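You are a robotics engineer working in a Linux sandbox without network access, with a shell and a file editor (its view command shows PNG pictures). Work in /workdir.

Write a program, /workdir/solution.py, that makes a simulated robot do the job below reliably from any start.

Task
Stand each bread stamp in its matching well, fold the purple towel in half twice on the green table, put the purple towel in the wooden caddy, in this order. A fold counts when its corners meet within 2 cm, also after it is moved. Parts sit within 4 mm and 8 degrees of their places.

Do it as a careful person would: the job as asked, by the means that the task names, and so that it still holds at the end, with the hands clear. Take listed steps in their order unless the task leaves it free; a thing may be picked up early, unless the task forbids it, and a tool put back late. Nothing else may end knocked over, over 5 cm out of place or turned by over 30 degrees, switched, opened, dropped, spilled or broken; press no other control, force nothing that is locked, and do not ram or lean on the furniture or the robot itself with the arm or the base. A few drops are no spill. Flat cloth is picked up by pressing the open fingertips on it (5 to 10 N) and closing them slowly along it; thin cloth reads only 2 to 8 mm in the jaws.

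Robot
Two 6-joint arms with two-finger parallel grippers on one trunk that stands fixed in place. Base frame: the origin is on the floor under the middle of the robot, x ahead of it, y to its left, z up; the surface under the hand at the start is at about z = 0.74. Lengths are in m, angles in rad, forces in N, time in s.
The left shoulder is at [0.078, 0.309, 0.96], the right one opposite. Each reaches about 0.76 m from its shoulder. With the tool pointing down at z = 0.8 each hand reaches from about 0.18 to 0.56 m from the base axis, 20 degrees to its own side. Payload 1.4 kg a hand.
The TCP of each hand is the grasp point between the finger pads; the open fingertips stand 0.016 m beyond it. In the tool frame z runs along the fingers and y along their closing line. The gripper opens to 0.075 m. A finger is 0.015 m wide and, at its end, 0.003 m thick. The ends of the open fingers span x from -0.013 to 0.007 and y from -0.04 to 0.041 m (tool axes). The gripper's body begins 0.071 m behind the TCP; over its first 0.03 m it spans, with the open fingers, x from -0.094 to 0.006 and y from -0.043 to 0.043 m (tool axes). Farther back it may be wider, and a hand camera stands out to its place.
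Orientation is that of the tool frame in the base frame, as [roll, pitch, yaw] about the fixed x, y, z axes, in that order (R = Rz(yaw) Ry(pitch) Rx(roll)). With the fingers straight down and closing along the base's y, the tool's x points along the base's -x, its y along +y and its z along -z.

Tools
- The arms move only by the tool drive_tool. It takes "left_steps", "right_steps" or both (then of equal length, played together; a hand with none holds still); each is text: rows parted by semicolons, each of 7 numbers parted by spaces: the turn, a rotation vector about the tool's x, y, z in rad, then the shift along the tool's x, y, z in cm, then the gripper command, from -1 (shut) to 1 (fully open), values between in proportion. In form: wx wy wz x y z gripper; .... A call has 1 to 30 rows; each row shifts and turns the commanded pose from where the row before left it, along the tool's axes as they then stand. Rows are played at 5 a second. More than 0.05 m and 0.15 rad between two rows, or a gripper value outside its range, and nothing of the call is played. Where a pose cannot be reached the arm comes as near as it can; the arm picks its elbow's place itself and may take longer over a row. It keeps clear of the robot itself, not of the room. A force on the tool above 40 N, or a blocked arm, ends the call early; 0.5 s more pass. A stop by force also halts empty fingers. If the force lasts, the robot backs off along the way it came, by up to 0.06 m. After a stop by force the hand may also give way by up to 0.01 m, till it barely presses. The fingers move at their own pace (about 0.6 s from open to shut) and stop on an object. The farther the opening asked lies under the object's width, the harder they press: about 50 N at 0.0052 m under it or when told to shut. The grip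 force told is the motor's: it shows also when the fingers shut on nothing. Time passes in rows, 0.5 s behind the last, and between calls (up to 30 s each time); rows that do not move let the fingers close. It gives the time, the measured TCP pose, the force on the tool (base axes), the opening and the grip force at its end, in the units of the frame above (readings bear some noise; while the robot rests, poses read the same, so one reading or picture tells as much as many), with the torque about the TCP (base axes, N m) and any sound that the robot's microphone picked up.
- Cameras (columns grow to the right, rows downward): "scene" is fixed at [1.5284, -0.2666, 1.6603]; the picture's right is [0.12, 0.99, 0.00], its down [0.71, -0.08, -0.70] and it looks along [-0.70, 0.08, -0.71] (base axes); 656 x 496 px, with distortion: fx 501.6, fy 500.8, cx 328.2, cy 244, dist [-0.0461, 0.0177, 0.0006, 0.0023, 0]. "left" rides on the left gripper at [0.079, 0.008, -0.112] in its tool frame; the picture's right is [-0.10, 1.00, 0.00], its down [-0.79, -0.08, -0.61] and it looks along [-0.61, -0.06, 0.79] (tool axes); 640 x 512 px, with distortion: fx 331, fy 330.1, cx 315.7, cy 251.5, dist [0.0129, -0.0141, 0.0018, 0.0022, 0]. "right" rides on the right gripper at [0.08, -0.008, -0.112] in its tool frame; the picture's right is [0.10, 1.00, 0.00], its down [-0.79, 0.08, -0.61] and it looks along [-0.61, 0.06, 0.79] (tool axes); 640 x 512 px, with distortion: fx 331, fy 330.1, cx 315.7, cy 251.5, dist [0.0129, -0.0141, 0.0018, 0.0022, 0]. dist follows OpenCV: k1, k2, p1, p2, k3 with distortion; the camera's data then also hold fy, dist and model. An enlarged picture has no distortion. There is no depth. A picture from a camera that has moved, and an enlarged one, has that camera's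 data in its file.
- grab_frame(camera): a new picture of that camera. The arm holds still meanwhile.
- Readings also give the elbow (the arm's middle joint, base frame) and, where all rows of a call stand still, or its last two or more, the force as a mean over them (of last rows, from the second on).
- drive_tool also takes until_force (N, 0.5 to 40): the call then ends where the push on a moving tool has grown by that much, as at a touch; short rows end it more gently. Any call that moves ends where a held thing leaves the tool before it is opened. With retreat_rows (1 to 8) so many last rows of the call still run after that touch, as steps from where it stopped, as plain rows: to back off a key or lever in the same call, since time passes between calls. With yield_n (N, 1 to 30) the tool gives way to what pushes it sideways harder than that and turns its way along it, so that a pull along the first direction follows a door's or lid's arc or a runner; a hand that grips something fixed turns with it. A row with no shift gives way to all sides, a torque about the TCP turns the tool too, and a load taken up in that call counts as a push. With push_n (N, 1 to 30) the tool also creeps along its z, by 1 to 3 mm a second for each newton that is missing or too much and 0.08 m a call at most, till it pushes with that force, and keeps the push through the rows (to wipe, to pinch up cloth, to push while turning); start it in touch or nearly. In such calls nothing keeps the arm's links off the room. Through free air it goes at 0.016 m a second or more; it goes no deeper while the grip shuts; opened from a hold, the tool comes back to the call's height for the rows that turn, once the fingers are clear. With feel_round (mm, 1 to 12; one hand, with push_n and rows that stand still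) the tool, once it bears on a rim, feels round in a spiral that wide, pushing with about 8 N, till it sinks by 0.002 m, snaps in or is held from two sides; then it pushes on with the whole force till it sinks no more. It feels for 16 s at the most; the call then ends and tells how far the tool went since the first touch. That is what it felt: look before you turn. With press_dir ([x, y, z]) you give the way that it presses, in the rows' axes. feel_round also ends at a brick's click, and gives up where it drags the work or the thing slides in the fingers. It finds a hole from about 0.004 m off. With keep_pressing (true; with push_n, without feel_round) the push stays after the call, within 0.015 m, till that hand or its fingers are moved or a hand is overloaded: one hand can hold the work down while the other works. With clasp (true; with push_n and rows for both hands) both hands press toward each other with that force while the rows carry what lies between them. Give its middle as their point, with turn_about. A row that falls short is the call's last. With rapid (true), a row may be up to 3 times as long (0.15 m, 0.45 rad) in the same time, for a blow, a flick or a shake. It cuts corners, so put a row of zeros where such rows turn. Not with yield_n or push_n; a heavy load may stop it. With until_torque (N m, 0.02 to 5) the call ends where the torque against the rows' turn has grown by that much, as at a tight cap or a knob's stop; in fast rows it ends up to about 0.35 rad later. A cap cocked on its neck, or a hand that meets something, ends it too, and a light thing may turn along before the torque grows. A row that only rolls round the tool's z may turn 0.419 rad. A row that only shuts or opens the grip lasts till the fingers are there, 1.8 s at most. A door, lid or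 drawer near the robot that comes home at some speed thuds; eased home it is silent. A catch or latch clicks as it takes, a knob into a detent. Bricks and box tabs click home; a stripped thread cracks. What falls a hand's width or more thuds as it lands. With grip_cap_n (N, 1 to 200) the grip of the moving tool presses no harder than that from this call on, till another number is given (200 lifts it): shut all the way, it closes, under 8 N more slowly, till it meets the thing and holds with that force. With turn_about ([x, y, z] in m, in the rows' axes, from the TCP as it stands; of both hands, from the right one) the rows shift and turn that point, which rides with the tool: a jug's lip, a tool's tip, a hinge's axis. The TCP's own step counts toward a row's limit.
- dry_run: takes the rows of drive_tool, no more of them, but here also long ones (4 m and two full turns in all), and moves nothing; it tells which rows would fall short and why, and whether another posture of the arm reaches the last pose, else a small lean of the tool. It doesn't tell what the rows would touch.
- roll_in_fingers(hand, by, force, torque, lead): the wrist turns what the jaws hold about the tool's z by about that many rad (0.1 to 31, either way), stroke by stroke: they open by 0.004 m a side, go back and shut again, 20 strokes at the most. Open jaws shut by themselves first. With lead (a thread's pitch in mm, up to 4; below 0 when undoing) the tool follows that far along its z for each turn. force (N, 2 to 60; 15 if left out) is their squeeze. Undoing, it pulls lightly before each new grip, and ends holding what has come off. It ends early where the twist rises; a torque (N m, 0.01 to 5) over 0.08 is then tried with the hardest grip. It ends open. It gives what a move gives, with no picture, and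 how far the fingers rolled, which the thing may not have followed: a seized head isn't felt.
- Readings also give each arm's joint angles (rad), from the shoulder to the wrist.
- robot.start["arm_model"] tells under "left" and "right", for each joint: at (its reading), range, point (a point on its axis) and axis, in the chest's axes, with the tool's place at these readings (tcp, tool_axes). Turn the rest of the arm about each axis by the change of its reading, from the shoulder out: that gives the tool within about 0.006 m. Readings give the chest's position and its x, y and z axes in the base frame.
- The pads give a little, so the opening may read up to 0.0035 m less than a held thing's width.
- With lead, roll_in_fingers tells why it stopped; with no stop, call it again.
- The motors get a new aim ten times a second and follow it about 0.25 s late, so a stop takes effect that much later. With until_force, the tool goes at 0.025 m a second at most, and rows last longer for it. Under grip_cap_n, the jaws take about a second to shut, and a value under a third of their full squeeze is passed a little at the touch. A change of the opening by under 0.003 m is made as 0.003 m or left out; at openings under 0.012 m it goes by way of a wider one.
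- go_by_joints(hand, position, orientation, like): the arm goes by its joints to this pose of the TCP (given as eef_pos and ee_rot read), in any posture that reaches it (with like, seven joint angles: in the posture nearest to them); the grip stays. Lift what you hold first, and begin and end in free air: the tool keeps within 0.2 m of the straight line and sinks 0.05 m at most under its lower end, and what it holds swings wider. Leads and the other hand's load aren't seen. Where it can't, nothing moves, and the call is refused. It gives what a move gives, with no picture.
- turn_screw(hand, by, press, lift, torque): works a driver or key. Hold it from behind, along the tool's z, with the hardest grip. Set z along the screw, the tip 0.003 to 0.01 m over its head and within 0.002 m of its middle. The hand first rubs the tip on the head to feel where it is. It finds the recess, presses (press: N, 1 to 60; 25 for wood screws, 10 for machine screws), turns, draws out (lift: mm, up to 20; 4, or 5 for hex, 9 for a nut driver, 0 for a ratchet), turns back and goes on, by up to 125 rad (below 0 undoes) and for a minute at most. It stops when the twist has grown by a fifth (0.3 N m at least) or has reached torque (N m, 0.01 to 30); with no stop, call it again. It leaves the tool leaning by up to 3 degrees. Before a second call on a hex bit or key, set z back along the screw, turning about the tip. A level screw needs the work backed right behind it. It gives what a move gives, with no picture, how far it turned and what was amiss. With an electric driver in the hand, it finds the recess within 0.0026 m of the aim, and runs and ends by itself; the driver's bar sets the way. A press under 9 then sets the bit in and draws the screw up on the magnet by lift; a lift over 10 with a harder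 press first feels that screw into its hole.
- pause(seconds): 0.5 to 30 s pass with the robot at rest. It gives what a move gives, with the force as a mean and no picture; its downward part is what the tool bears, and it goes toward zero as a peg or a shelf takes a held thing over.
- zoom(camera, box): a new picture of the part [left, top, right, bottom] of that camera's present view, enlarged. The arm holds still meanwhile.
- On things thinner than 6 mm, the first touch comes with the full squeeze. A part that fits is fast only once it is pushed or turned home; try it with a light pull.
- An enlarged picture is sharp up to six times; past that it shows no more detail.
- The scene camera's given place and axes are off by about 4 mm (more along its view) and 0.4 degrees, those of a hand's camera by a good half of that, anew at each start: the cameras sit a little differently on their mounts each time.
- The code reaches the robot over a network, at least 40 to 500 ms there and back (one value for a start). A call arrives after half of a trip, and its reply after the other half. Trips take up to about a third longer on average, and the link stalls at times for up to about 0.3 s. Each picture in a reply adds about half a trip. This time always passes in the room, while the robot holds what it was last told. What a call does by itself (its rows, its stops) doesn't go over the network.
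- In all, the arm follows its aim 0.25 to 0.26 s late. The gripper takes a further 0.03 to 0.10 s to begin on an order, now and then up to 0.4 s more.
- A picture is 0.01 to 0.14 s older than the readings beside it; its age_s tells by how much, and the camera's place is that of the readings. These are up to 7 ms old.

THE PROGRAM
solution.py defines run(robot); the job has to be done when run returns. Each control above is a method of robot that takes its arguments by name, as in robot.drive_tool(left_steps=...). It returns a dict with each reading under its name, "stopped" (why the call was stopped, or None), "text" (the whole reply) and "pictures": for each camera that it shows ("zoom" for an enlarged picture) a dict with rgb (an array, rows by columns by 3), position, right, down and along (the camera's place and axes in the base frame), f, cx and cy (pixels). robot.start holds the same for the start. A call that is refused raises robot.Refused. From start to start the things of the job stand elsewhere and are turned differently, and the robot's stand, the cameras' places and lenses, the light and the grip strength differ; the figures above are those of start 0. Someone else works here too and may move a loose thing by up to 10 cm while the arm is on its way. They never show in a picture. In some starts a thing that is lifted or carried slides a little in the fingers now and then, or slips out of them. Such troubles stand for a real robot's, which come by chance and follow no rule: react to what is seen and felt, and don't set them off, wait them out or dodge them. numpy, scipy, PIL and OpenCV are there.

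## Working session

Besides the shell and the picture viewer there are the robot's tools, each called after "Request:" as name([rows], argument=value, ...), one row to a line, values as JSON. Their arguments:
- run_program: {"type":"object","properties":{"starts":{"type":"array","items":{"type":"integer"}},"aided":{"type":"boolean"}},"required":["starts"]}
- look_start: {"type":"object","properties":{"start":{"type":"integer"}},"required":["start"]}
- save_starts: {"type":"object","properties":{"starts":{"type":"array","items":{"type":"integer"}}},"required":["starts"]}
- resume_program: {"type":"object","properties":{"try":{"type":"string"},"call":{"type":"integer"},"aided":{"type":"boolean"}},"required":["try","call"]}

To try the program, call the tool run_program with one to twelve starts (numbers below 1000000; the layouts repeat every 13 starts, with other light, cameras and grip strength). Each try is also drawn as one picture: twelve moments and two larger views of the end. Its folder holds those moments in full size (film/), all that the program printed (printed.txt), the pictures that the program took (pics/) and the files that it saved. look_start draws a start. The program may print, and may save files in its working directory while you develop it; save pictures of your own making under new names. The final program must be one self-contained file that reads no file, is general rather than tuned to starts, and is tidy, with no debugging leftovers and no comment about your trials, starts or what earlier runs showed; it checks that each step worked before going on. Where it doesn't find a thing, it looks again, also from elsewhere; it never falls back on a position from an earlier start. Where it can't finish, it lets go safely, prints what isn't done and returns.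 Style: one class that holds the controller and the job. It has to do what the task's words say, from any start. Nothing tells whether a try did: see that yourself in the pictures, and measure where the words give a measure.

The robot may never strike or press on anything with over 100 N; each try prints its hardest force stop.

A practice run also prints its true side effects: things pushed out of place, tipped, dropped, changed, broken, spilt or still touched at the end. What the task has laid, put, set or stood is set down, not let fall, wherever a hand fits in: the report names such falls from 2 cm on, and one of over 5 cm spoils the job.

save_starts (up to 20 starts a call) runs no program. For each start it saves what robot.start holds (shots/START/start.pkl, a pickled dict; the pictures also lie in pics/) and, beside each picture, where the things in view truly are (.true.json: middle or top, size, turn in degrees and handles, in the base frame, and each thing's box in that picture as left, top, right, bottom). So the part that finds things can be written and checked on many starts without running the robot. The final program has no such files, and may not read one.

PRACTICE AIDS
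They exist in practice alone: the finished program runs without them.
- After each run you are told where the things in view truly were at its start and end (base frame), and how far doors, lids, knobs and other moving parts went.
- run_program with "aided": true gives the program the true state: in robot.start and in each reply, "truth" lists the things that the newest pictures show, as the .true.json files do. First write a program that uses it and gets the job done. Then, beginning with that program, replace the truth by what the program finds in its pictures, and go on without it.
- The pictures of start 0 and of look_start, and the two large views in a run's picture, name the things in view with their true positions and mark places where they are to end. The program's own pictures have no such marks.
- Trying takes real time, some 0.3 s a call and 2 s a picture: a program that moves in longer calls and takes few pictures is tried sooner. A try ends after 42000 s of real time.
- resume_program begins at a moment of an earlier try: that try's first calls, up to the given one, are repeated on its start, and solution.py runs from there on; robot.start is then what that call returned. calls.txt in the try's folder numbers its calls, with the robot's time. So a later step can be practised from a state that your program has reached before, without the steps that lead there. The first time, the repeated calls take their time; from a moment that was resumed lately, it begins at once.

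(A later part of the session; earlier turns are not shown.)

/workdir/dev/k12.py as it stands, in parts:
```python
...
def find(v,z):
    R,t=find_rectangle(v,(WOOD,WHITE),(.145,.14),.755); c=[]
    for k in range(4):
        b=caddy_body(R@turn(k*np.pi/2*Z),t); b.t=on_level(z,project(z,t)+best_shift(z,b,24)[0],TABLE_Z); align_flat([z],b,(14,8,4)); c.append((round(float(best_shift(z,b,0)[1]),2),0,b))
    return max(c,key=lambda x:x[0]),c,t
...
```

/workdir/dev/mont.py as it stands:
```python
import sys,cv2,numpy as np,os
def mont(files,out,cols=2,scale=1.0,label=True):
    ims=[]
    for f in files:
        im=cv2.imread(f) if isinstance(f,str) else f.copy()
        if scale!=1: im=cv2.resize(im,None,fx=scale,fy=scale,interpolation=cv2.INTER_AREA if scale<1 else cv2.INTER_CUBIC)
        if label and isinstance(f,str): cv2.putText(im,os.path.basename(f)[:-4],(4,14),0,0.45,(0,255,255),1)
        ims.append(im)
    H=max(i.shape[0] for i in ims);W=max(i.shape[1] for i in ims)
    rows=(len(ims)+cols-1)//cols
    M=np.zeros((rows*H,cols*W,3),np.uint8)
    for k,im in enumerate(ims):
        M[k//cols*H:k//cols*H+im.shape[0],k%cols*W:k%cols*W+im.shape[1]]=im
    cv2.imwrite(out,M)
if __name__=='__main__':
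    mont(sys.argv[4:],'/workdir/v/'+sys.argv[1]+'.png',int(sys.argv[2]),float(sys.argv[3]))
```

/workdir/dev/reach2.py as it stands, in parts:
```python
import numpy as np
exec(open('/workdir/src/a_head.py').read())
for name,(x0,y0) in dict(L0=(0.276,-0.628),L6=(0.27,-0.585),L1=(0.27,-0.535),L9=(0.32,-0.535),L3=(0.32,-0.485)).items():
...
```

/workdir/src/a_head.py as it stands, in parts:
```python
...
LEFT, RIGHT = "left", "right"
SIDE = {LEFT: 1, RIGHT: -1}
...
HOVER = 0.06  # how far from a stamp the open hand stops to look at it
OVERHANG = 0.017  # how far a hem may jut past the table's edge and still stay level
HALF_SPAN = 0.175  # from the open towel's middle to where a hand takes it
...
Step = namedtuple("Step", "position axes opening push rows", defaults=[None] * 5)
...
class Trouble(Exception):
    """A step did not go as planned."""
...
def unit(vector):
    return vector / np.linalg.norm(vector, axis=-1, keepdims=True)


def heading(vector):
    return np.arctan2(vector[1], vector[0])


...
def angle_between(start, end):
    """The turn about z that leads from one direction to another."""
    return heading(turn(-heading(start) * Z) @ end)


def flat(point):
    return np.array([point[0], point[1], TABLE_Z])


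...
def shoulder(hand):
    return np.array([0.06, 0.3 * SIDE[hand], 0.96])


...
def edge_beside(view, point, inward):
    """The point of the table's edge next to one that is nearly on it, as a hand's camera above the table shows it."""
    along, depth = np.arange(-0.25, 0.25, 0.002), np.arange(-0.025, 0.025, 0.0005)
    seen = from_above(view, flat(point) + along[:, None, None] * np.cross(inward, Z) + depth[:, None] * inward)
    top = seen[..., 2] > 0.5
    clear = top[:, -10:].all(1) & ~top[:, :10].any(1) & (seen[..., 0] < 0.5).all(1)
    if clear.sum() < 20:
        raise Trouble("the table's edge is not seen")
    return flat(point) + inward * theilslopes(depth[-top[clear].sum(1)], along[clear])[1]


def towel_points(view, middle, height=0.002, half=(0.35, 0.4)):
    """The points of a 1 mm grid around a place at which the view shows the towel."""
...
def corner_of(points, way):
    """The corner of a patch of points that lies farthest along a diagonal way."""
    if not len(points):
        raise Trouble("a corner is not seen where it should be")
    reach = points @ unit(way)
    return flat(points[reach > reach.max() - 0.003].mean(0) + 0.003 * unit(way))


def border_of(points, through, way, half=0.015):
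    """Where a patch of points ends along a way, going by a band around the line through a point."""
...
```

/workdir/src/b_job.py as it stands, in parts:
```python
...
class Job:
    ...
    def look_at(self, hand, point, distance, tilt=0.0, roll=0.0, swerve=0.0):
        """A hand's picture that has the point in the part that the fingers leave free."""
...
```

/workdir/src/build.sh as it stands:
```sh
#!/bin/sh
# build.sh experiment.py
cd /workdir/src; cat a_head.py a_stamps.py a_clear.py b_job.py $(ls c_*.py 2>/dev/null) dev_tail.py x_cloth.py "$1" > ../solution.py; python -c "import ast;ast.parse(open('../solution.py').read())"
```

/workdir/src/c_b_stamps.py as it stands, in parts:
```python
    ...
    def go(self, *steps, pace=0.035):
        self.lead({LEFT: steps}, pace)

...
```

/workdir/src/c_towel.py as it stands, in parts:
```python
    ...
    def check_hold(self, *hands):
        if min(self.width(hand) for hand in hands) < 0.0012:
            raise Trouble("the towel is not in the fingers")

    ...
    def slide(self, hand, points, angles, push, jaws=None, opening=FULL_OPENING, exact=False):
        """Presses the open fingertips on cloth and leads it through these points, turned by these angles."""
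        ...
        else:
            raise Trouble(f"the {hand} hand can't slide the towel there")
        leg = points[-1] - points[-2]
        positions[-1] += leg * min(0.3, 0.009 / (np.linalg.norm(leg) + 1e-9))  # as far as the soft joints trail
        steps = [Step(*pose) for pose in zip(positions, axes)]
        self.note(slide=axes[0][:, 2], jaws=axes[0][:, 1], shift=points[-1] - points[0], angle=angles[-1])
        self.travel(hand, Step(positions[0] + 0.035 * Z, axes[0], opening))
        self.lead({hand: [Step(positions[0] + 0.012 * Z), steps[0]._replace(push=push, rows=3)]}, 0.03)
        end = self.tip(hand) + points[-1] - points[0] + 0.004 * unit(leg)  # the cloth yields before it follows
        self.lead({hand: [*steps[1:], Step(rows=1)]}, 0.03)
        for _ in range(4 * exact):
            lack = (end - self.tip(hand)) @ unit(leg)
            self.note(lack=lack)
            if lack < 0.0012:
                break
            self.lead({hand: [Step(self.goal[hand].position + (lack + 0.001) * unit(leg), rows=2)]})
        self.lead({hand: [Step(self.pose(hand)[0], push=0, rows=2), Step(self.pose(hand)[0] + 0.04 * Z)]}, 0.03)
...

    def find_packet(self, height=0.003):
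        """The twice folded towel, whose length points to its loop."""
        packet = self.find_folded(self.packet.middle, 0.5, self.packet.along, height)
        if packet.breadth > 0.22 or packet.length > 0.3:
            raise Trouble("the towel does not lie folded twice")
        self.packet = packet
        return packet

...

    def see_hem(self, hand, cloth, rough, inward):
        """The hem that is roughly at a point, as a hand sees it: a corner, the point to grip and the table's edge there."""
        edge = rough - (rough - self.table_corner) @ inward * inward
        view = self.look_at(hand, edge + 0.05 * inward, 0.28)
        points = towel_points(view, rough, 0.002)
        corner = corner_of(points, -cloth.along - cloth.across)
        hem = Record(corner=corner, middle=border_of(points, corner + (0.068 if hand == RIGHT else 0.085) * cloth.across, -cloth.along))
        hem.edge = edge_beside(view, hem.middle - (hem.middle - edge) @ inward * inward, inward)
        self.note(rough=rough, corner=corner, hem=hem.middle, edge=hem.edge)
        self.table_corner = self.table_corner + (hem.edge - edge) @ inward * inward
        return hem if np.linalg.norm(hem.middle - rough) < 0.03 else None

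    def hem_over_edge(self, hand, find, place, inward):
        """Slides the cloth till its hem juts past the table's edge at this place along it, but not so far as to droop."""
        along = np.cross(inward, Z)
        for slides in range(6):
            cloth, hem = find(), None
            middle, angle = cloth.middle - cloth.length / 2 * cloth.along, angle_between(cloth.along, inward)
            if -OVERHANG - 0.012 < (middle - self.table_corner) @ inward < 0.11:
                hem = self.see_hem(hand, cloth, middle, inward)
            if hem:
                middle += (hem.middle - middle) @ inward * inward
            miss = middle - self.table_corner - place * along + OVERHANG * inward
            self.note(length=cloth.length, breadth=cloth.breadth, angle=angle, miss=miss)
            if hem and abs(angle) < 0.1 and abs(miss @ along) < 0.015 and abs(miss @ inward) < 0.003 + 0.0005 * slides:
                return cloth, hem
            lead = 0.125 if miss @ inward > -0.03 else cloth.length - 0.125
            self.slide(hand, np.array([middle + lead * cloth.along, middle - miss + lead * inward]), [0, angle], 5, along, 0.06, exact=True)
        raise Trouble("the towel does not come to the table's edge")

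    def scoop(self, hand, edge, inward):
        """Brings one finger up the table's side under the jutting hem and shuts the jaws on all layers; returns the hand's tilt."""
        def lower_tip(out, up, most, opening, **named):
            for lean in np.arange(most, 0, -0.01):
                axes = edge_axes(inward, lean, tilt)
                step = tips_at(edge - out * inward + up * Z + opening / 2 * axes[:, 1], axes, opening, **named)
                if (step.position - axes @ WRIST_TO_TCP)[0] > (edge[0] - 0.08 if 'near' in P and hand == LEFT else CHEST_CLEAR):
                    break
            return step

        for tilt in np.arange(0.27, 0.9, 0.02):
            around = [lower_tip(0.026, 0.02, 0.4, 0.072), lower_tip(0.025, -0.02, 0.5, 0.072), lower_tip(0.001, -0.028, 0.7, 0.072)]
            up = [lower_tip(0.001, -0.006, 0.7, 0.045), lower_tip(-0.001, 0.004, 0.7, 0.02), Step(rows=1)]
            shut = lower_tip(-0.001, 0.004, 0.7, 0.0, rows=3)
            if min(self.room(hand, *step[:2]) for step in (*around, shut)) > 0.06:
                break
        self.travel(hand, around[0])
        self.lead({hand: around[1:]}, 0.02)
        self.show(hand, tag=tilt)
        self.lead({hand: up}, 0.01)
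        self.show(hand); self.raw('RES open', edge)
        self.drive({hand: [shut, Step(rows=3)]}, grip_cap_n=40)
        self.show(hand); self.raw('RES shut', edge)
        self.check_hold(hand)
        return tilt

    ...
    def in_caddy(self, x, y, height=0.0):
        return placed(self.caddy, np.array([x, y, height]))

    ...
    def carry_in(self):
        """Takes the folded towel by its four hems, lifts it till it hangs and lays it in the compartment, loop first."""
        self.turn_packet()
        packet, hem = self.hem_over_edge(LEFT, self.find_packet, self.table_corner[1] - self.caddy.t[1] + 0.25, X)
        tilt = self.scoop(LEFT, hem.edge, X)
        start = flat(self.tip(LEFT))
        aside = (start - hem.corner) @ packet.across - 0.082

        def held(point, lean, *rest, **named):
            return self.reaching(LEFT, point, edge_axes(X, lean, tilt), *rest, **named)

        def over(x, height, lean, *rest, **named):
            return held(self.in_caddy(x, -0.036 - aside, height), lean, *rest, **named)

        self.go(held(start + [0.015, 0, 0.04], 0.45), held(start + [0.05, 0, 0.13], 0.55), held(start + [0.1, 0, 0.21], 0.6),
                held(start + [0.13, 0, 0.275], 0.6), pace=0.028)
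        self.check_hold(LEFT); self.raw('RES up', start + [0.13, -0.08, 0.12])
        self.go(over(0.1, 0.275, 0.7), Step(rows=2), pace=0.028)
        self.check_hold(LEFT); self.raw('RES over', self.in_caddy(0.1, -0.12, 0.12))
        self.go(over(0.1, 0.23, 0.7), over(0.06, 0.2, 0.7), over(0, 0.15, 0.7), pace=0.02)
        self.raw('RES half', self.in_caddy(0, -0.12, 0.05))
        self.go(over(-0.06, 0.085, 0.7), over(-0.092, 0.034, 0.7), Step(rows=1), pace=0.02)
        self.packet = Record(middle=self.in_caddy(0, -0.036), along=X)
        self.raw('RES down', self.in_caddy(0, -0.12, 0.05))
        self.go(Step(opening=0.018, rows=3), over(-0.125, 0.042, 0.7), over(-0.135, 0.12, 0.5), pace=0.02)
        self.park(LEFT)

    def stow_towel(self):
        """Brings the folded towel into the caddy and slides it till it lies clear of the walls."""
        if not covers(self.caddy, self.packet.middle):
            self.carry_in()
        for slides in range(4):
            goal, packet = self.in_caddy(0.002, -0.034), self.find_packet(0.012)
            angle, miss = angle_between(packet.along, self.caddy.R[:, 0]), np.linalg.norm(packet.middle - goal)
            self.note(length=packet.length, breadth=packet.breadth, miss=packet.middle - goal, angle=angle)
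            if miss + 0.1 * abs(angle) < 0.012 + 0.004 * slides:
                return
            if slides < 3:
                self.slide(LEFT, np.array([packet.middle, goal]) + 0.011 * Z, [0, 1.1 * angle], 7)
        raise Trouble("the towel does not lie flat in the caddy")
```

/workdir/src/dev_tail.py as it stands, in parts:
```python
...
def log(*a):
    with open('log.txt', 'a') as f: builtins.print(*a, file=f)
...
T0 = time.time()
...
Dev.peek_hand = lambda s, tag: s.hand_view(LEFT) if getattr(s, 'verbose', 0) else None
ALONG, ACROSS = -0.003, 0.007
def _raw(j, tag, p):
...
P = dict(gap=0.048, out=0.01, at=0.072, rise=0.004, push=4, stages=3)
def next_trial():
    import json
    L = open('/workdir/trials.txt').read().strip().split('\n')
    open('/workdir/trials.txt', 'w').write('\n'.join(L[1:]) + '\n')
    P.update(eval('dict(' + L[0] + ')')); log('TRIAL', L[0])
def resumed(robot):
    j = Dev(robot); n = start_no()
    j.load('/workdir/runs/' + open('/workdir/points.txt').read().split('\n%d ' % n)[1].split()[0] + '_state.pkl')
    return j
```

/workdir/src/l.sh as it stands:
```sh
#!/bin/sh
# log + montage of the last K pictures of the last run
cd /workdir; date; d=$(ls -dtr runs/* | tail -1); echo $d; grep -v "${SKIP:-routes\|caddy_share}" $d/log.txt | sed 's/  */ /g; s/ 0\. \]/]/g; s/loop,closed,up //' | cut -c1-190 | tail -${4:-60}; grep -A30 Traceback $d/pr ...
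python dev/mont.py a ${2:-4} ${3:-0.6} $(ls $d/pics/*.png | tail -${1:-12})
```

Request:
resume_program(try="092_start9", call=35, aided=true)

```text
start 9: the program crashed; ended at 190 s after 59 calls; force stops 0; side effects: none; picture: runs/110_start9/film.png
truly, at the start (base frame, m): wooden caddy middle [0.52, 0.19, 0.755], turned 90.0 degrees; smallest bread stamp middle [0.471, 0.505, 0.754], turned -179.0 degrees; small bread stamp middle [0.665, 0.386, 0.796], turned -93.0 degrees; medium bread stamp middle [0.406, 0.4, 0.796], turned 90.0 degrees; large bread stamp middle [0.482, 0.37, 0.796], turned 176.0 degrees; largest bread stamp middle [0.574, 0.397, 0.796], turned -87.0 degrees; purple towel middle [0.511, -0.349, 0.738], its own corners [[0.709, -0.145, 0.741], [0.397, -0.094, 0.742], [0.321, -0.546, 0.73], [0.633, -0.539, 0.675]], 96% lying open; green table top [0.72, 0.07, 0.74], turned 90.0 degrees; wooden caddy top [0.52, 0.154, 0.748], turned 90.0 degrees; stamp board middle [0.54, 0.4, 0.745], turned 90.0 degrees
truly, at the end (base frame, m): wooden caddy middle [0.52, 0.19, 0.755], turned 90.0 degrees; smallest bread stamp middle [0.471, 0.505, 0.754], turned -179.0 degrees; small bread stamp middle [0.665, 0.386, 0.796], turned -93.0 degrees; medium bread stamp middle [0.406, 0.4, 0.796], turned 90.0 degrees; large bread stamp middle [0.482, 0.37, 0.796], turned 176.0 degrees; largest bread stamp middle [0.574, 0.397, 0.796], turned -87.0 degrees; purple towel middle [0.424, -0.059, 0.744], its own corners [[0.311, -0.134, 0.741], [0.319, -0.143, 0.743], [0.313, -0.129, 0.744], [0.323, -0.132, 0.747]], 27% lying open; green table top [0.72, 0.07, 0.74], turned 90.0 degrees; wooden caddy top [0.52, 0.154, 0.748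], turned 90.0 degrees
truly, parts that move: noodle machine crank turns from 0 (shut) to 360 (open) degrees: -0 at the start, -0 to -0 on the way, -0 at the end
Traceback (most recent call last):
  File "solution.py", line 1702, in run
    log('=====', step.__name__, j.robot.n, 'real', round(time.time() - T0)); step(); j.verbose = 1
                                                                             ~~~~^^
  File "solution.py", line 1567, in stow_towel
    self.carry_in()
    ~~~~~~~~~~~~~^^
  File "solution.py", line 1540, in carry_in
    packet, hem = self.hem_over_edge(LEFT, self.find_packet, self.table_corner[1] - self.caddy.t[1] + 0.25, X)
                  ~~~~~~~~~~~~~~~~~~^^^^^^^^^^^^^^^^^^^^^^^^^^^^^^^^^^^^^^^^^^^^^^^^^^^^^^^^^^^^^^^^^^^^^^^^^^
  File "solution.py", line 1456, in hem_over_edge
    hem = self.see_hem(hand, cloth, middle, inward)
  File "solution.py", line 1444, in see_hem
    hem.edge = edge_beside(view, hem.middle - (hem.middle - edge) @ inward * inward, inward)
               ~~~~~~~~~~~^^^^^^^^^^^^^^^^^^^^^^^^^^^^^^^^^^^^^^^^^^^^^^^^^^^^^^^^^^^^^^^^^^
  File "solution.py", line 485, in edge_beside
    raise Trouble("the table's edge is not seen")
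<run_path>.Trouble: the table's edge is not seen
```

```bash
cd /workdir && sh src/l.sh 12
```

```text
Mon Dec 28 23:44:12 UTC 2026
runs/110_start9
===== fold_across 0 real 4
TOWEL seen #1 [[0.338, 0.003, 0.741], [0.329, -0.005, 0.743], [0.349, -0.461, 0.743], [0.347, -0.455, 0.741]] 1-0, 2-3 [-9 -8 2] [ 2 -6 2] top 0.756 open 0.53
 note #3 rough [ 0.4232 -0.4611 0.74 ] corner [ 0.3427 -0.4622 0.74 ] hem [ 0.4107 -0.4615 0.74 ] edge [ 0.4107 -0.5292 0.74 ]
 note #3 length 0.465 breadth 0.1623 angle -0.0446 miss [0.0008 0.0847]
 note #3 slide [ 0. 0. -1.] jaws [1. 0. 0.] shift [ 0.0048 -0.0846] angle -0.0446
 note #6 lack 0.0037
 note #7 lack -0.0006
TOWEL seen #10 [[0.356, -0.081, 0.741], [0.347, -0.089, 0.743], [0.353, -0.547, 0.74], [0.351, -0.541, 0.74]] 1-0, 2-3 [-9 -8 2] [ 2 -6 0] top 0.756 open 0.53
 note #12 rough [ 0.4273 -0.5475 0.74 ] corner [ 0.3487 -0.5474 0.74 ] hem [ 0.4167 -0.5466 0.74 ] edge [ 0.4167 -0.5285 0.74 ]
 note #12 length 0.465 breadth 0.1606 angle -0.0123 miss [ 0.0049 -0.001]
0.27 #14 r t 99.6 [ 0.4124 -0.5142 0.7468] err [ 2.8 -2.8 0.5] [-0.6 0. 0.2] dq [ 2. 11. -31. 12. 8. 2.] F [3.6, -4.7, -1.8] w 0.0718 0.1
 #15 r t 101.4 [ 0.4117 -0.5299 0.7611] err [ 2.1 -0.6 -0.5] [-0.2 -0. 0.1] dq [ 3. 10. -20. 6. 2. 3.] F [-6.3, 6.7, 1.4] w 0.0199 0.2
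 #16 r t 103.3 [ 0.4124 -0.5343 0.7619] err [2.8 2.6 6.7] [ 1.1 -0.3 -0.6] dq [ 2. 1. -20. 25. -20. 7.] F [-0.1, -0.8, 2.6] w 0.0027 35.4
 note #18 bite 0.018 aside 0.0712 tail [ 0.3485 -0.0897 0.74 ] end [ 0.4269 -0.1038 0.74 ] w 0.0027
 note #19 miss [ 0.0025 -0.0033 0.0196] w 0.0027
TOWEL seen #22 at [ 0.356 -0.08 0.741] [12 3 6] [2 5 3] [ 8 -9 2] max 15 top 0.766 open 0.27
===== stow_towel 22 real 185
TOWEL seen #23 at [ 0.356 -0.08 0.741] [12 3 6] [2 5 3] [ 8 -9 2] max 15 top 0.766 open 0.27
 note #23 length 0.2414 breadth 0.1821 miss [-0.0495 -0.1379] angle 1.6506
 note #23 slide [ 0. 0. -1.] jaws [0.4646 0.8855] shift [0.0495 0.1379] angle 1.7106
TOWEL seen #29 at [ 0.353 -0.143 0.741] [12 1 6] [1 5 3] [ 7 -9 2] max 16 top 0.766 open 0.27
 note #29 length 0.2329 breadth 0.1705 miss [-0.0113 0.001] angle -0.0982
TOWEL seen #30 at [ 0.353 -0.143 0.741] [12 1 6] [1 5 3] [ 7 -9 2] max 16 top 0.766 open 0.27
 note #32 rough [ 0.34 -0.0701 0.74 ] corner [0.3442 0.0109 0.74 ] hem [ 0.3511 -0.0738 0.74 ] edge [ 0.3194 -0.0738 0.74 ]
 note #32 length 0.2334 breadth 0.1714 angle -0.0982 miss [ 0.0487 -0.0101]
 note #32 slide [ 0.2955 0. -0.9553] jaws [0. 1. 0.] shift [-0.0481 -0.0022] angle -0.0982
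 note #35 lack 0.0153
 note #36 lack 0.0014
 note #37 lack -0.0019
TOWEL seen #40 at [ 0.3 -0.139 0.733] [10 1 14] [ 0 4 11] [ 6 -10 10] max 17 top 0.766 open 0.27
 note #40 length 0.2387 breadth 0.1857 angle -0.0329 miss [-0.0184 -0.0008]
 note #40 slide [ 0.1987 0. -0.9801] jaws [0. 1. 0.] shift [ 0.0185 -0.0033] angle -0.0329
 note #43 lack 0.0062
 note #44 lack 0.0011
TOWEL seen #47 at [ 0.311 -0.143 0.741] [12 2 6] [3 5 3] [ 9 -9 2] max 15 top 0.766 open 0.27
 note #49 rough [ 0.3039 -0.062 0.74 ] corner [0.3226 0.0126 0.74 ] hem [ 0.3092 -0.0716 0.74 ] edge [ 0.3204 -0.0716 0.74 ]
 note #49 length 0.2396 breadth 0.1862 angle 0.0734 miss [ 0.0058 -0.002]
 note #49 slide [ 0.1987 0. -0.9801] jaws [0. 1. 0.] shift [-0.0055 0.0111] angle 0.0734
 note #52 lack 0.0129
 note #53 lack 0.0018
 note #54 lack 0.0001
TOWEL seen #57 at [ 0.311 -0.134 0.741] [12 2 6] [2 5 3] [ 8 -9 2] max 15 top 0.766 open 0.27
  File "solution.py", line 1444, in see_hem
    hem.edge = edge_beside(view, hem.middle - (hem.middle - edge) @ inward * inward, inward)
  File "solution.py", line 485, in edge_beside
    raise Trouble("the table's edge is not seen")
<run_path>.Trouble: the table's edge is not seen
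```

View /workdir/v/a.png

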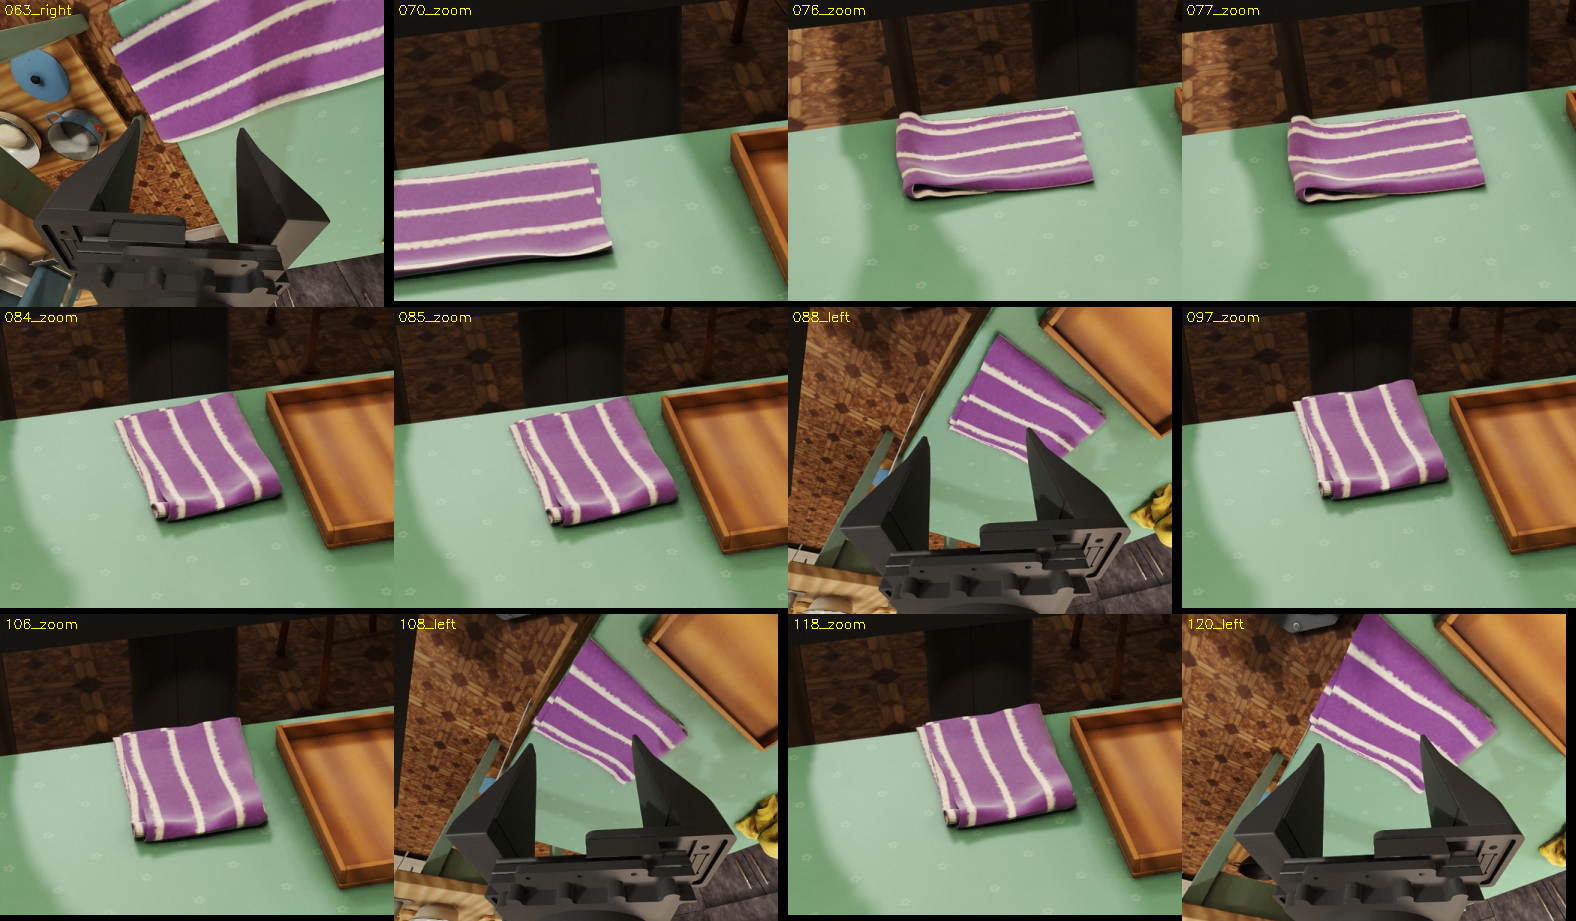

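```bash
cd /workdir && python - <<'E'
p='src/a_head.py'; s=open(p).read()
s=s.replace('''    if clear.sum() < 20:
        raise Trouble("the table's edge is not seen")
    return flat(point) + inward * theilslopes(depth[-top[clear].sum(1)], along[clear])[1]
''','''    return flat(point) + inward * (theilslopes(depth[-top[clear].sum(1)], along[clear])[1] if clear.sum() > 40 else 0)
''').replace('"""The point of the table\'s edge next to one that is nearly on it, as a hand\'s camera above the table shows it."""','"""Moves a point that is nearly on the table\'s edge onto it, if a hand\'s camera above the table shows enough of the edge."""')
open(p,'w').write(s)
p='src/c_towel.py'; s=open(p).read()
a=s.index('    def see_hem('); b=s.index('    def scoop')
s=s[:a]+'''    def see_hem(self, hand, cloth, rough, inward):
        """The hem that is roughly at a point, as a hand sees it: its open corner, its middle, the table's edge there and its way."""
        edge, open_side = rough - (rough - self.table_corner) @ inward * inward, -SIDE[hand] * np.cross(Z, cloth.along)
        view = self.look_at(hand, edge + 0.05 * inward + 0.02 * open_side, 0.28)
        points = towel_points(view, rough, 0.002)
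        corner = corner_of(points, open_side - cloth.along)
        near, middle, far = (border_of(points, corner - part * open_side, -cloth.along) for part in (0.03, 0.072, 0.115))
        found = edge_beside(view, middle - (middle - edge) @ inward * inward, inward)
        self.note(rough=rough, corner=corner, hem=middle, edge=found)
        self.table_corner = self.table_corner + (found - edge) @ inward * inward
        if np.linalg.norm(middle - rough) > 0.035:
            raise Trouble("the towel is not where it was")
        return Record(corner=corner, middle=middle, edge=found, skew=angle_between(open_side, near - far))

    def hem_over_edge(self, hand, find, place, inward):
        """Slides the cloth till its hem juts past the table's edge at this place along it, but not so far as to droop."""
        along = np.cross(inward, Z)
        for slides in range(6):
            cloth, hem = find(), None
            middle, angle = cloth.middle - cloth.length / 2 * cloth.along, angle_between(cloth.along, inward)
            if -0.035 < (middle - self.table_corner) @ inward < 0.11:
                hem = self.see_hem(hand, cloth, middle, inward)
                middle += (hem.middle - middle) @ inward * inward
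                angle -= hem.skew * (hand == LEFT)
            miss = middle - self.table_corner - place * along + OVERHANG * inward
            self.note(length=cloth.length, breadth=cloth.breadth, angle=angle, miss=miss, skew=hem.skew if hem else 0)
            if hem and abs(angle) < 0.1 and abs(miss @ along) < 0.015 and abs(miss @ inward) < 0.004 + 0.0005 * slides:
                return cloth, hem
            lead = 0.125 if miss @ inward > -0.03 else cloth.length - 0.125
            self.slide(hand, np.array([middle + lead * cloth.along, middle - miss + lead * inward]), [0, angle], 5, along, 0.06, exact=True)
        raise Trouble("the towel does not come to the table's edge")

'''+s[b:]
s=s.replace("-SIDE[hand] * np.cross(Z, cloth.along)","SIDE[hand] * cloth.across")
s=s.replace("+ 0.004 * unit(leg)  # the cloth","+ 0.002 * unit(leg)  # the cloth")
s=s.replace("def find_packet(self, height=0.003)","def find_packet(self, height=0.008)").replace("self.find_packet(0.012)","self.find_packet(0.016)")
s=s.replace("aside = (start - hem.corner) @ packet.across - 0.082","aside = (start - hem.corner)[1] - 0.084")
s=s.replace("-0.036 - aside","-0.036 + aside")
open(p,'w').write(s)
p='src/dev_tail.py'; s=open(p).read()
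s=s.replace("ALONG, ACROSS = -0.003, 0.007","ALONG, ACROSS = -0.005, 0.0")
open(p,'w').write(s)
E
sed -i 's/^OVERHANG = 0.017/OVERHANG = 0.0165/' src/a_head.py
sed -n 1,3p runs/110_start9/calls.txt; sed -n 54,60p runs/110_start9/calls.txt;  cat > src/e78.py <<'E'
def run(robot):
    j = resumed(robot); P['near'] = 1; j.verbose = 1
    j.stow_towel()
    log('real', time.time() - T0)
E
sed -i 's#^9 .*#9 110_start9/056#' points.txt; sh src/build.sh e78.py; tail -n 5 runs/110_start9/calls.txt
```

```text
1 2.6 s drive_tool
2 2.7 s grab_frame
3 3.3 s zoom
54 109.8 s drive_tool
55 112.8 s drive_tool
56 116.1 s drive_tool
57 116.2 s zoom
58 116.6 s zoom
59 120.5 s drive_tool
60 121.9 s drive_tool
90 180.6 s drive_tool
91 185.7 s drive_tool
92 185.8 s zoom
93 190.2 s drive_tool
94 190.4 s grab_frame
```

Request:
resume_program(try="110_start9", call=91, aided=true)

```text
start 9: the program ran to its end; ended at 283 s after 53 calls; force stops 0; side effects: none; picture: runs/111_start9/film.png
truly, at the start (base frame, m): wooden caddy middle [0.52, 0.19, 0.755], turned 90.0 degrees; smallest bread stamp middle [0.471, 0.505, 0.754], turned -179.0 degrees; small bread stamp middle [0.665, 0.386, 0.796], turned -93.0 degrees; medium bread stamp middle [0.406, 0.4, 0.796], turned 90.0 degrees; large bread stamp middle [0.482, 0.37, 0.796], turned 176.0 degrees; largest bread stamp middle [0.574, 0.397, 0.796], turned -87.0 degrees; purple towel middle [0.511, -0.349, 0.738], its own corners [[0.709, -0.145, 0.741], [0.397, -0.094, 0.742], [0.321, -0.546, 0.73], [0.633, -0.539, 0.675]], 96% lying open; green table top [0.72, 0.07, 0.74], turned 90.0 degrees; wooden caddy top [0.52, 0.154, 0.748], turned 90.0 degrees; stamp board middle [0.54, 0.4, 0.745], turned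 90.0 degrees
truly, at the end (base frame, m): wooden caddy middle [0.52, 0.19, 0.755], turned 90.0 degrees; smallest bread stamp middle [0.471, 0.505, 0.754], turned -179.0 degrees; small bread stamp middle [0.665, 0.386, 0.796], turned -93.0 degrees; medium bread stamp middle [0.406, 0.4, 0.796], turned 90.0 degrees; large bread stamp middle [0.482, 0.37, 0.796], turned 176.0 degrees; largest bread stamp middle [0.574, 0.397, 0.796], turned -87.0 degrees; purple towel middle [0.519, 0.157, 0.756], its own corners [[0.416, 0.086, 0.751], [0.423, 0.086, 0.749], [0.411, 0.084, 0.764], [0.417, 0.082, 0.768]], 25% lying open; green table top [0.72, 0.07, 0.74], turned 90.0 degrees; wooden caddy top [0.52, 0.154, 0.748], turned 90.0 degrees; stamp board middle [0.54, 0.4, 0.745], turned 90.0 degrees
truly, parts that move: noodle machine crank turns from 0 (shut) to 360 (open) degrees: -0 at the start, -0 to -0 on the way, -0 at the end
```

```bash
cd /workdir && sh src/l.sh 12
```

```text
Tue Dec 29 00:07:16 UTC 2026
runs/111_start9
TOWEL seen #1 at [ 0.311 -0.134 0.741] [12 2 6] [2 5 3] [ 8 -9 2] max 15 top 0.766 open 0.27
 note #1 length 0.2418 breadth 0.1879 miss [-0.0453 0.0088] angle -0.0497
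TOWEL seen #2 at [ 0.311 -0.134 0.741] [12 2 6] [2 5 3] [ 8 -9 2] max 15 top 0.766 open 0.27
 note #4 rough [ 0.2996 -0.0571 0.74 ] corner [ 0.304 -0.1514 0.74 ] hem [ 0.3082 -0.0792 0.74 ] edge [ 0.3204 -0.0792 0.74 ]
 note #4 length 0.2418 breadth 0.1869 angle -0.0 miss [0.0043 0.0029] skew -0.0449
 note #4 slide [ 0.1987 0. -0.9801] jaws [0. 1. 0.] shift [-0.0042 -0.0085] angle -0.0
 note #7 lack 0.0067
 note #8 lack -0.0002
TOWEL seen #11 at [ 0.312 -0.144 0.741] [12 1 6] [1 5 3] [ 7 -9 2] max 15 top 0.766 open 0.27
 note #13 rough [ 0.3028 -0.0661 0.74 ] corner [ 0.3018 -0.1599 0.74 ] hem [ 0.31 -0.0876 0.74 ] edge [ 0.3204 -0.0876 0.74 ]
 note #13 length 0.24 breadth 0.1864 angle 0.0047 miss [ 0.0061 -0.0061] skew -0.0449
 note #13 slide [ 0.1987 0. -0.9801] jaws [0. 1. 0.] shift [-0.006 0.0011] angle 0.0047
 note #16 lack 0.0077
 note #17 lack 0.0067
 note #18 lack 0.0044
 note #19 lack -0.0011
TOWEL seen #22 at [ 0.308 -0.145 0.741] [12 2 6] [1 5 3] [ 8 -9 2] max 16 top 0.766 open 0.27
 note #24 rough [ 0.3003 -0.0675 0.74 ] corner [ 0.3002 -0.1614 0.74 ] hem [ 0.3004 -0.0894 0.74 ] edge [ 0.3204 -0.0894 0.74 ]
 note #24 length 0.2382 breadth 0.184 angle 0.0349 miss [-0.0035 -0.0075] skew -0.0428
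0.27 #26 l t 232.4 [ 0.3399 -0.085 0.7473] err [-0.7 -2.8 2.7] [-0.2 0.2 0.1] dq [ 3. -3. -12. 17. -2. 6.] F [-0.2, -0.6, 1.5] w 0.0722 0.9
 #27 l t 233.8 [ 0.3234 -0.0809 0.7588] err [ 0.3 1.3 -2.8] [0.4 0. 0.1] dq [-1. 8. -3. 2. 4. 0.] F [1.4, -4.4, -2.0] w 0.0308 0.0
RES open #28 tip [326. -88. 746.] [ 303 -142 743] [ 311 -151 746] [ 305 -138 749] [ 315 -141 749] top 0.766 w 0.0308
 #29 l t 236.4 [ 0.3211 -0.0873 0.7679] err [ 5.9 -5.1 10.7] [-0.8 -1.8 0.2] dq [ 1. -14. -12. -0. 22. -7.] F [0.1, -0.8, 2.2] w 0.0043 36.3
RES shut #30 tip [323. -95. 755.] [ 301 -146 765] [ 306 -155 762] [ 303 -142 773] [ 314 -146 773] top 0.781 w 0.0043
RES up #32 tip [ 451. -93. 1014.] [ 417 -145 1023] [ 421 -155 1016] [ 426 -146 1031] [ 433 -149 1030] top 1.039 w 0.0043
RES over #34 tip [ 615. 139. 1011.] [ 578 88 1020] [ 583 78 1013] [ 588 87 1029] [ 594 83 1027] top 1.037 w 0.0043
RES half #36 tip [518. 138. 884.] [477 97 891] [491 76 889] [492 89 903] [499 85 902] top 0.91 w 0.0043
RES down #38 tip [431. 136. 775.] [392 111 772] [396 110 764] [406 86 793] [413 83 793] top 0.801 w 0.0043
TOWEL seen #41 at [0.398 0.094 0.751] [ 8 -11 15] [ 1 -10 13] [ 5 6 -2] max 24 top 0.776 open 0.25
 note #41 length 0.2355 breadth 0.168 miss [-0.0241 0.0114] angle 0.0198
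 note #41 slide [ 0. 0. -1.] jaws [0.7728 0.6347] shift [ 0.0241 -0.0114] angle 0.0218
TOWEL seen #47 at [0.415 0.081 0.754] [ 3 -5 14] [-3 -3 11] [ 4 6 -5] max 22 top 0.773 open 0.26
 note #47 length 0.243 breadth 0.1677 miss [-0.0156 0.0001] angle -0.0598
 note #47 slide [ 0. 0. -1.] jaws [0.7055 0.7087] shift [ 0.0156 -0.0001] angle -0.0658
TOWEL seen #53 at [0.416 0.086 0.751] [ 1 -4 17] [-5 -2 13] [ 7 0 -2] max 20 top 0.776 open 0.25
 note #53 length 0.2447 breadth 0.1651 miss [-0.0126 0.0004] angle 0.0108
real 1255.279268503189
```

View /workdir/v/a.png

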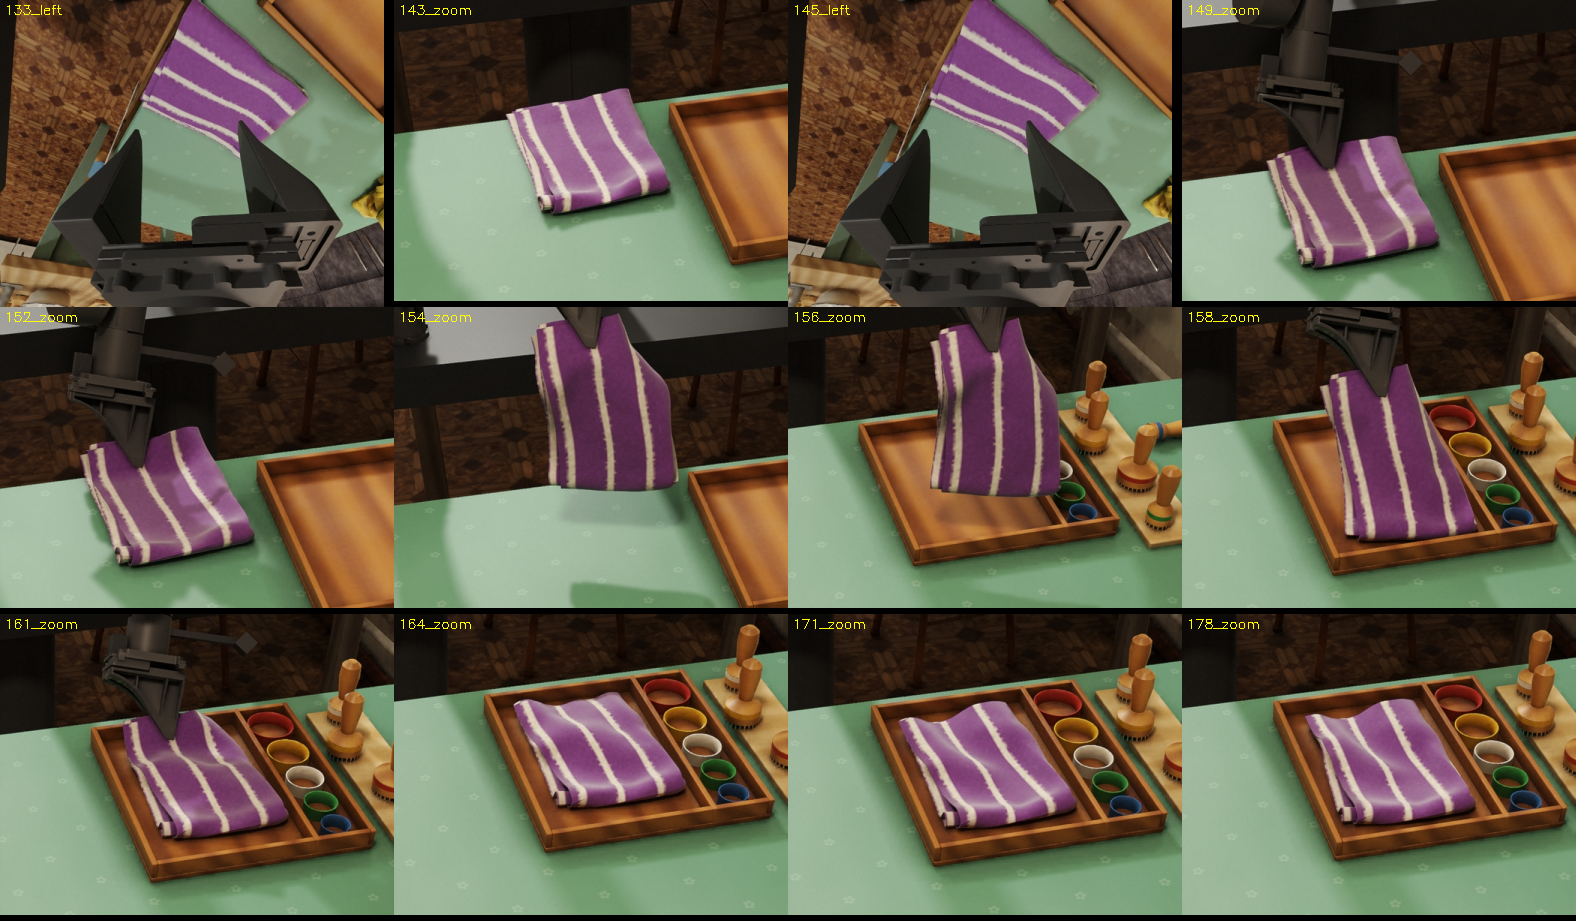

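```bash
cd /workdir && python - <<'E'
p='src/c_towel.py'; s=open(p).read()
s=s.replace("for part in (0.03, 0.072, 0.115))","for part in (0.03, 0.072 if hand == RIGHT else P['at'], 0.115))")
s=s.replace('''        self.go(over(0.1, 0.275, 0.7), Step(rows=2), pace=0.028)
        self.check_hold(LEFT); self.raw('RES over', self.in_caddy(0.1, -0.12, 0.12))
        self.go(over(0.1, 0.23, 0.7), over(0.06, 0.2, 0.7), over(0, 0.15, 0.7), pace=0.02)
        self.raw('RES half', self.in_caddy(0, -0.12, 0.05))
        self.go(over(-0.06, 0.085, 0.7), over(-0.092, 0.034, 0.7), Step(rows=1), pace=0.02)
''','''        self.go(over(0.115, 0.275, 0.7), Step(rows=2), pace=0.028)
        self.check_hold(LEFT); self.raw('RES over', self.in_caddy(0.1, -0.12, 0.12))
        self.go(over(0.115, 0.23, 0.7), over(0.075, 0.2, 0.7), over(0.015, 0.15, 0.7), pace=0.02)
        self.raw('RES half', self.in_caddy(0, -0.12, 0.05))
        self.go(over(-0.045, 0.085, 0.7), over(-0.08, 0.03, 0.7), Step(rows=1), pace=0.02)
''').replace("over(-0.125, 0.042, 0.7), over(-0.135, 0.12, 0.5)","over(-0.113, 0.036, 0.7), over(-0.125, 0.12, 0.5)")
s=s.replace("aside = (start - hem.corner)[1] - 0.084","aside = (start - hem.corner)[1] - 0.092")
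open(p,'w').write(s)
E
cat > src/e78.py <<'E'
def run(robot):
    j = resumed(robot); P['near'] = 1; j.verbose = 1; next_trial()
    j.carry_in(); p = j.find_packet(0.016); log('RES end', p.middle - j.in_caddy(0, -0.036), heading(p.along), p.length, p.breadth)
    log('real', time.time() - T0)
E
echo "at=0.043" > trials.txt; sed -i 's#^9 .*#9 111_start9/021#' points.txt; sh src/build.sh e78.py; sed -n 110,114p runs/111_start9/calls.txt
```

```text
110 216.7 s drive_tool
111 218.1 s drive_tool
112 223.2 s drive_tool
113 223.3 s zoom
114 227.5 s drive_tool
```

Request:
resume_program(try="111_start9", call=112, aided=true)

```text
start 9: the program crashed; ended at 228 s after 4 calls; force stops 0; side effects: none; picture: runs/112_start9/film.png
truly, at the start (base frame, m): wooden caddy middle [0.52, 0.19, 0.755], turned 90.0 degrees; smallest bread stamp middle [0.471, 0.505, 0.754], turned -179.0 degrees; small bread stamp middle [0.665, 0.386, 0.796], turned -93.0 degrees; medium bread stamp middle [0.406, 0.4, 0.796], turned 90.0 degrees; large bread stamp middle [0.482, 0.37, 0.796], turned 176.0 degrees; largest bread stamp middle [0.574, 0.397, 0.796], turned -87.0 degrees; purple towel middle [0.511, -0.349, 0.738], its own corners [[0.709, -0.145, 0.741], [0.397, -0.094, 0.742], [0.321, -0.546, 0.73], [0.633, -0.539, 0.675]], 96% lying open; green table top [0.72, 0.07, 0.74], turned 90.0 degrees; wooden caddy top [0.52, 0.154, 0.748], turned 90.0 degrees; stamp board middle [0.54, 0.4, 0.745], turned 90.0 degrees
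truly, at the end (base frame, m): wooden caddy middle [0.52, 0.19, 0.755], turned 90.0 degrees; smallest bread stamp middle [0.471, 0.505, 0.754], turned -179.0 degrees; small bread stamp middle [0.665, 0.386, 0.796], turned -93.0 degrees; medium bread stamp middle [0.406, 0.4, 0.796], turned 90.0 degrees; large bread stamp middle [0.482, 0.37, 0.796], turned 176.0 degrees; largest bread stamp middle [0.574, 0.397, 0.796], turned -87.0 degrees; purple towel middle [0.419, -0.066, 0.744], its own corners [[0.308, -0.145, 0.741], [0.316, -0.154, 0.743], [0.309, -0.14, 0.744], [0.32, -0.143, 0.747]], 27% lying open; green table top [0.72, 0.07, 0.74], turned 90.0 degrees; wooden caddy top [0.52, 0.154, 0.748], turned 90.0 degrees
Traceback (most recent call last):
  File "solution.py", line 1701, in run
    j.carry_in(); p = j.find_packet(0.016); log('RES end', p.middle - j.in_caddy(0, -0.036), heading(p.along), p.length, p.breadth)
    ~~~~~~~~~~^^
  File "solution.py", line 1540, in carry_in
    packet, hem = self.hem_over_edge(LEFT, self.find_packet, self.table_corner[1] - self.caddy.t[1] + 0.25, X)
                  ~~~~~~~~~~~~~~~~~~^^^^^^^^^^^^^^^^^^^^^^^^^^^^^^^^^^^^^^^^^^^^^^^^^^^^^^^^^^^^^^^^^^^^^^^^^^
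  File "solution.py", line 1456, in hem_over_edge
    hem = self.see_hem(hand, cloth, middle, inward)
  File "solution.py", line 1446, in see_hem
    raise Trouble("the towel is not where it was")
<run_path>.Trouble: the towel is not where it was
```

```bash
cd /workdir && sh src/l.sh 6 3 0.8
```

```text
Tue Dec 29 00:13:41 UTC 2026
runs/112_start9
TRIAL at=0.043
TOWEL seen #1 at [ 0.308 -0.145 0.741] [12 2 6] [1 5 3] [ 8 -9 2] max 16 top 0.766 open 0.27
 note #1 length 0.2382 breadth 0.184 miss [-0.046 -0.0065] angle -0.008
TOWEL seen #2 at [ 0.308 -0.145 0.741] [12 2 6] [1 5 3] [ 8 -9 2] max 16 top 0.766 open 0.27
 note #4 rough [ 0.2971 -0.0694 0.74 ] corner [ 0.3023 -0.1633 0.74 ] hem [ 0.3087 -0.1197 0.74 ] edge [ 0.3204 -0.1197 0.74 ]
  File "solution.py", line 1456, in hem_over_edge
    hem = self.see_hem(hand, cloth, middle, inward)
  File "solution.py", line 1446, in see_hem
    raise Trouble("the towel is not where it was")
<run_path>.Trouble: the towel is not where it was
```

View /workdir/v/a.png

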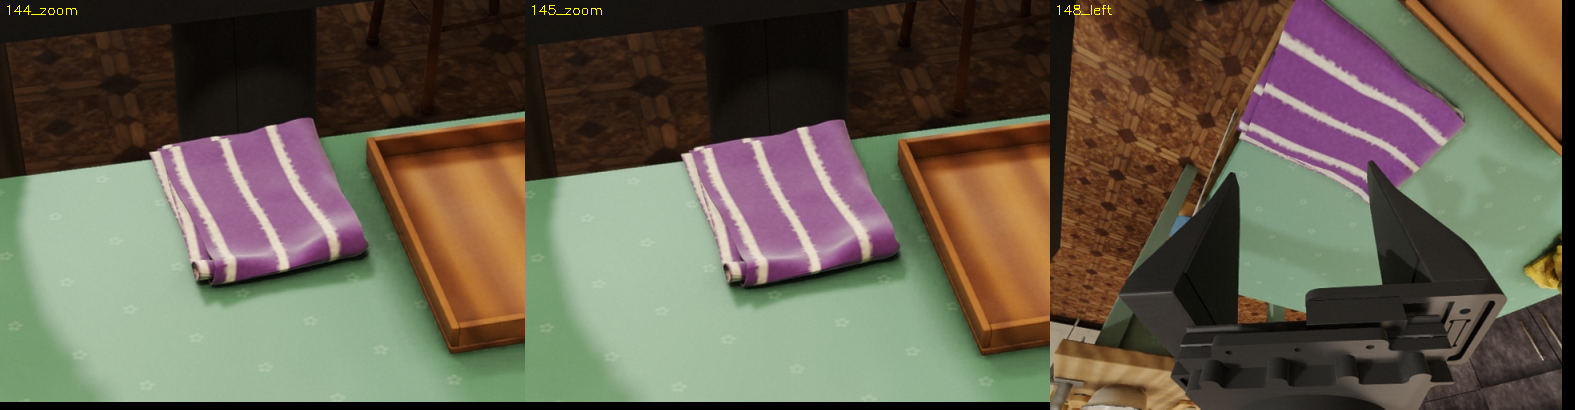

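```bash
cd /workdir && python - <<'E'
p='src/c_towel.py'; s=open(p).read()
s=s.replace('''        view = self.look_at(hand, edge + 0.05 * inward + 0.02 * open_side, 0.28)
''','''        point = edge + 0.035 * inward + 0.02 * open_side
        view = self.look_at(hand, point, 0.28, swerve=angle_between(point - shoulder(hand), np.cross(inward, Z)))
''')
s=s.replace("if np.linalg.norm(middle - rough) > 0.035:","if np.linalg.norm(corner - rough - 0.083 * open_side) > 0.04:")
open(p,'w').write(s)
E
echo "at=0.043" > trials.txt; sh src/build.sh e78.py
```

```text
(no output)
```

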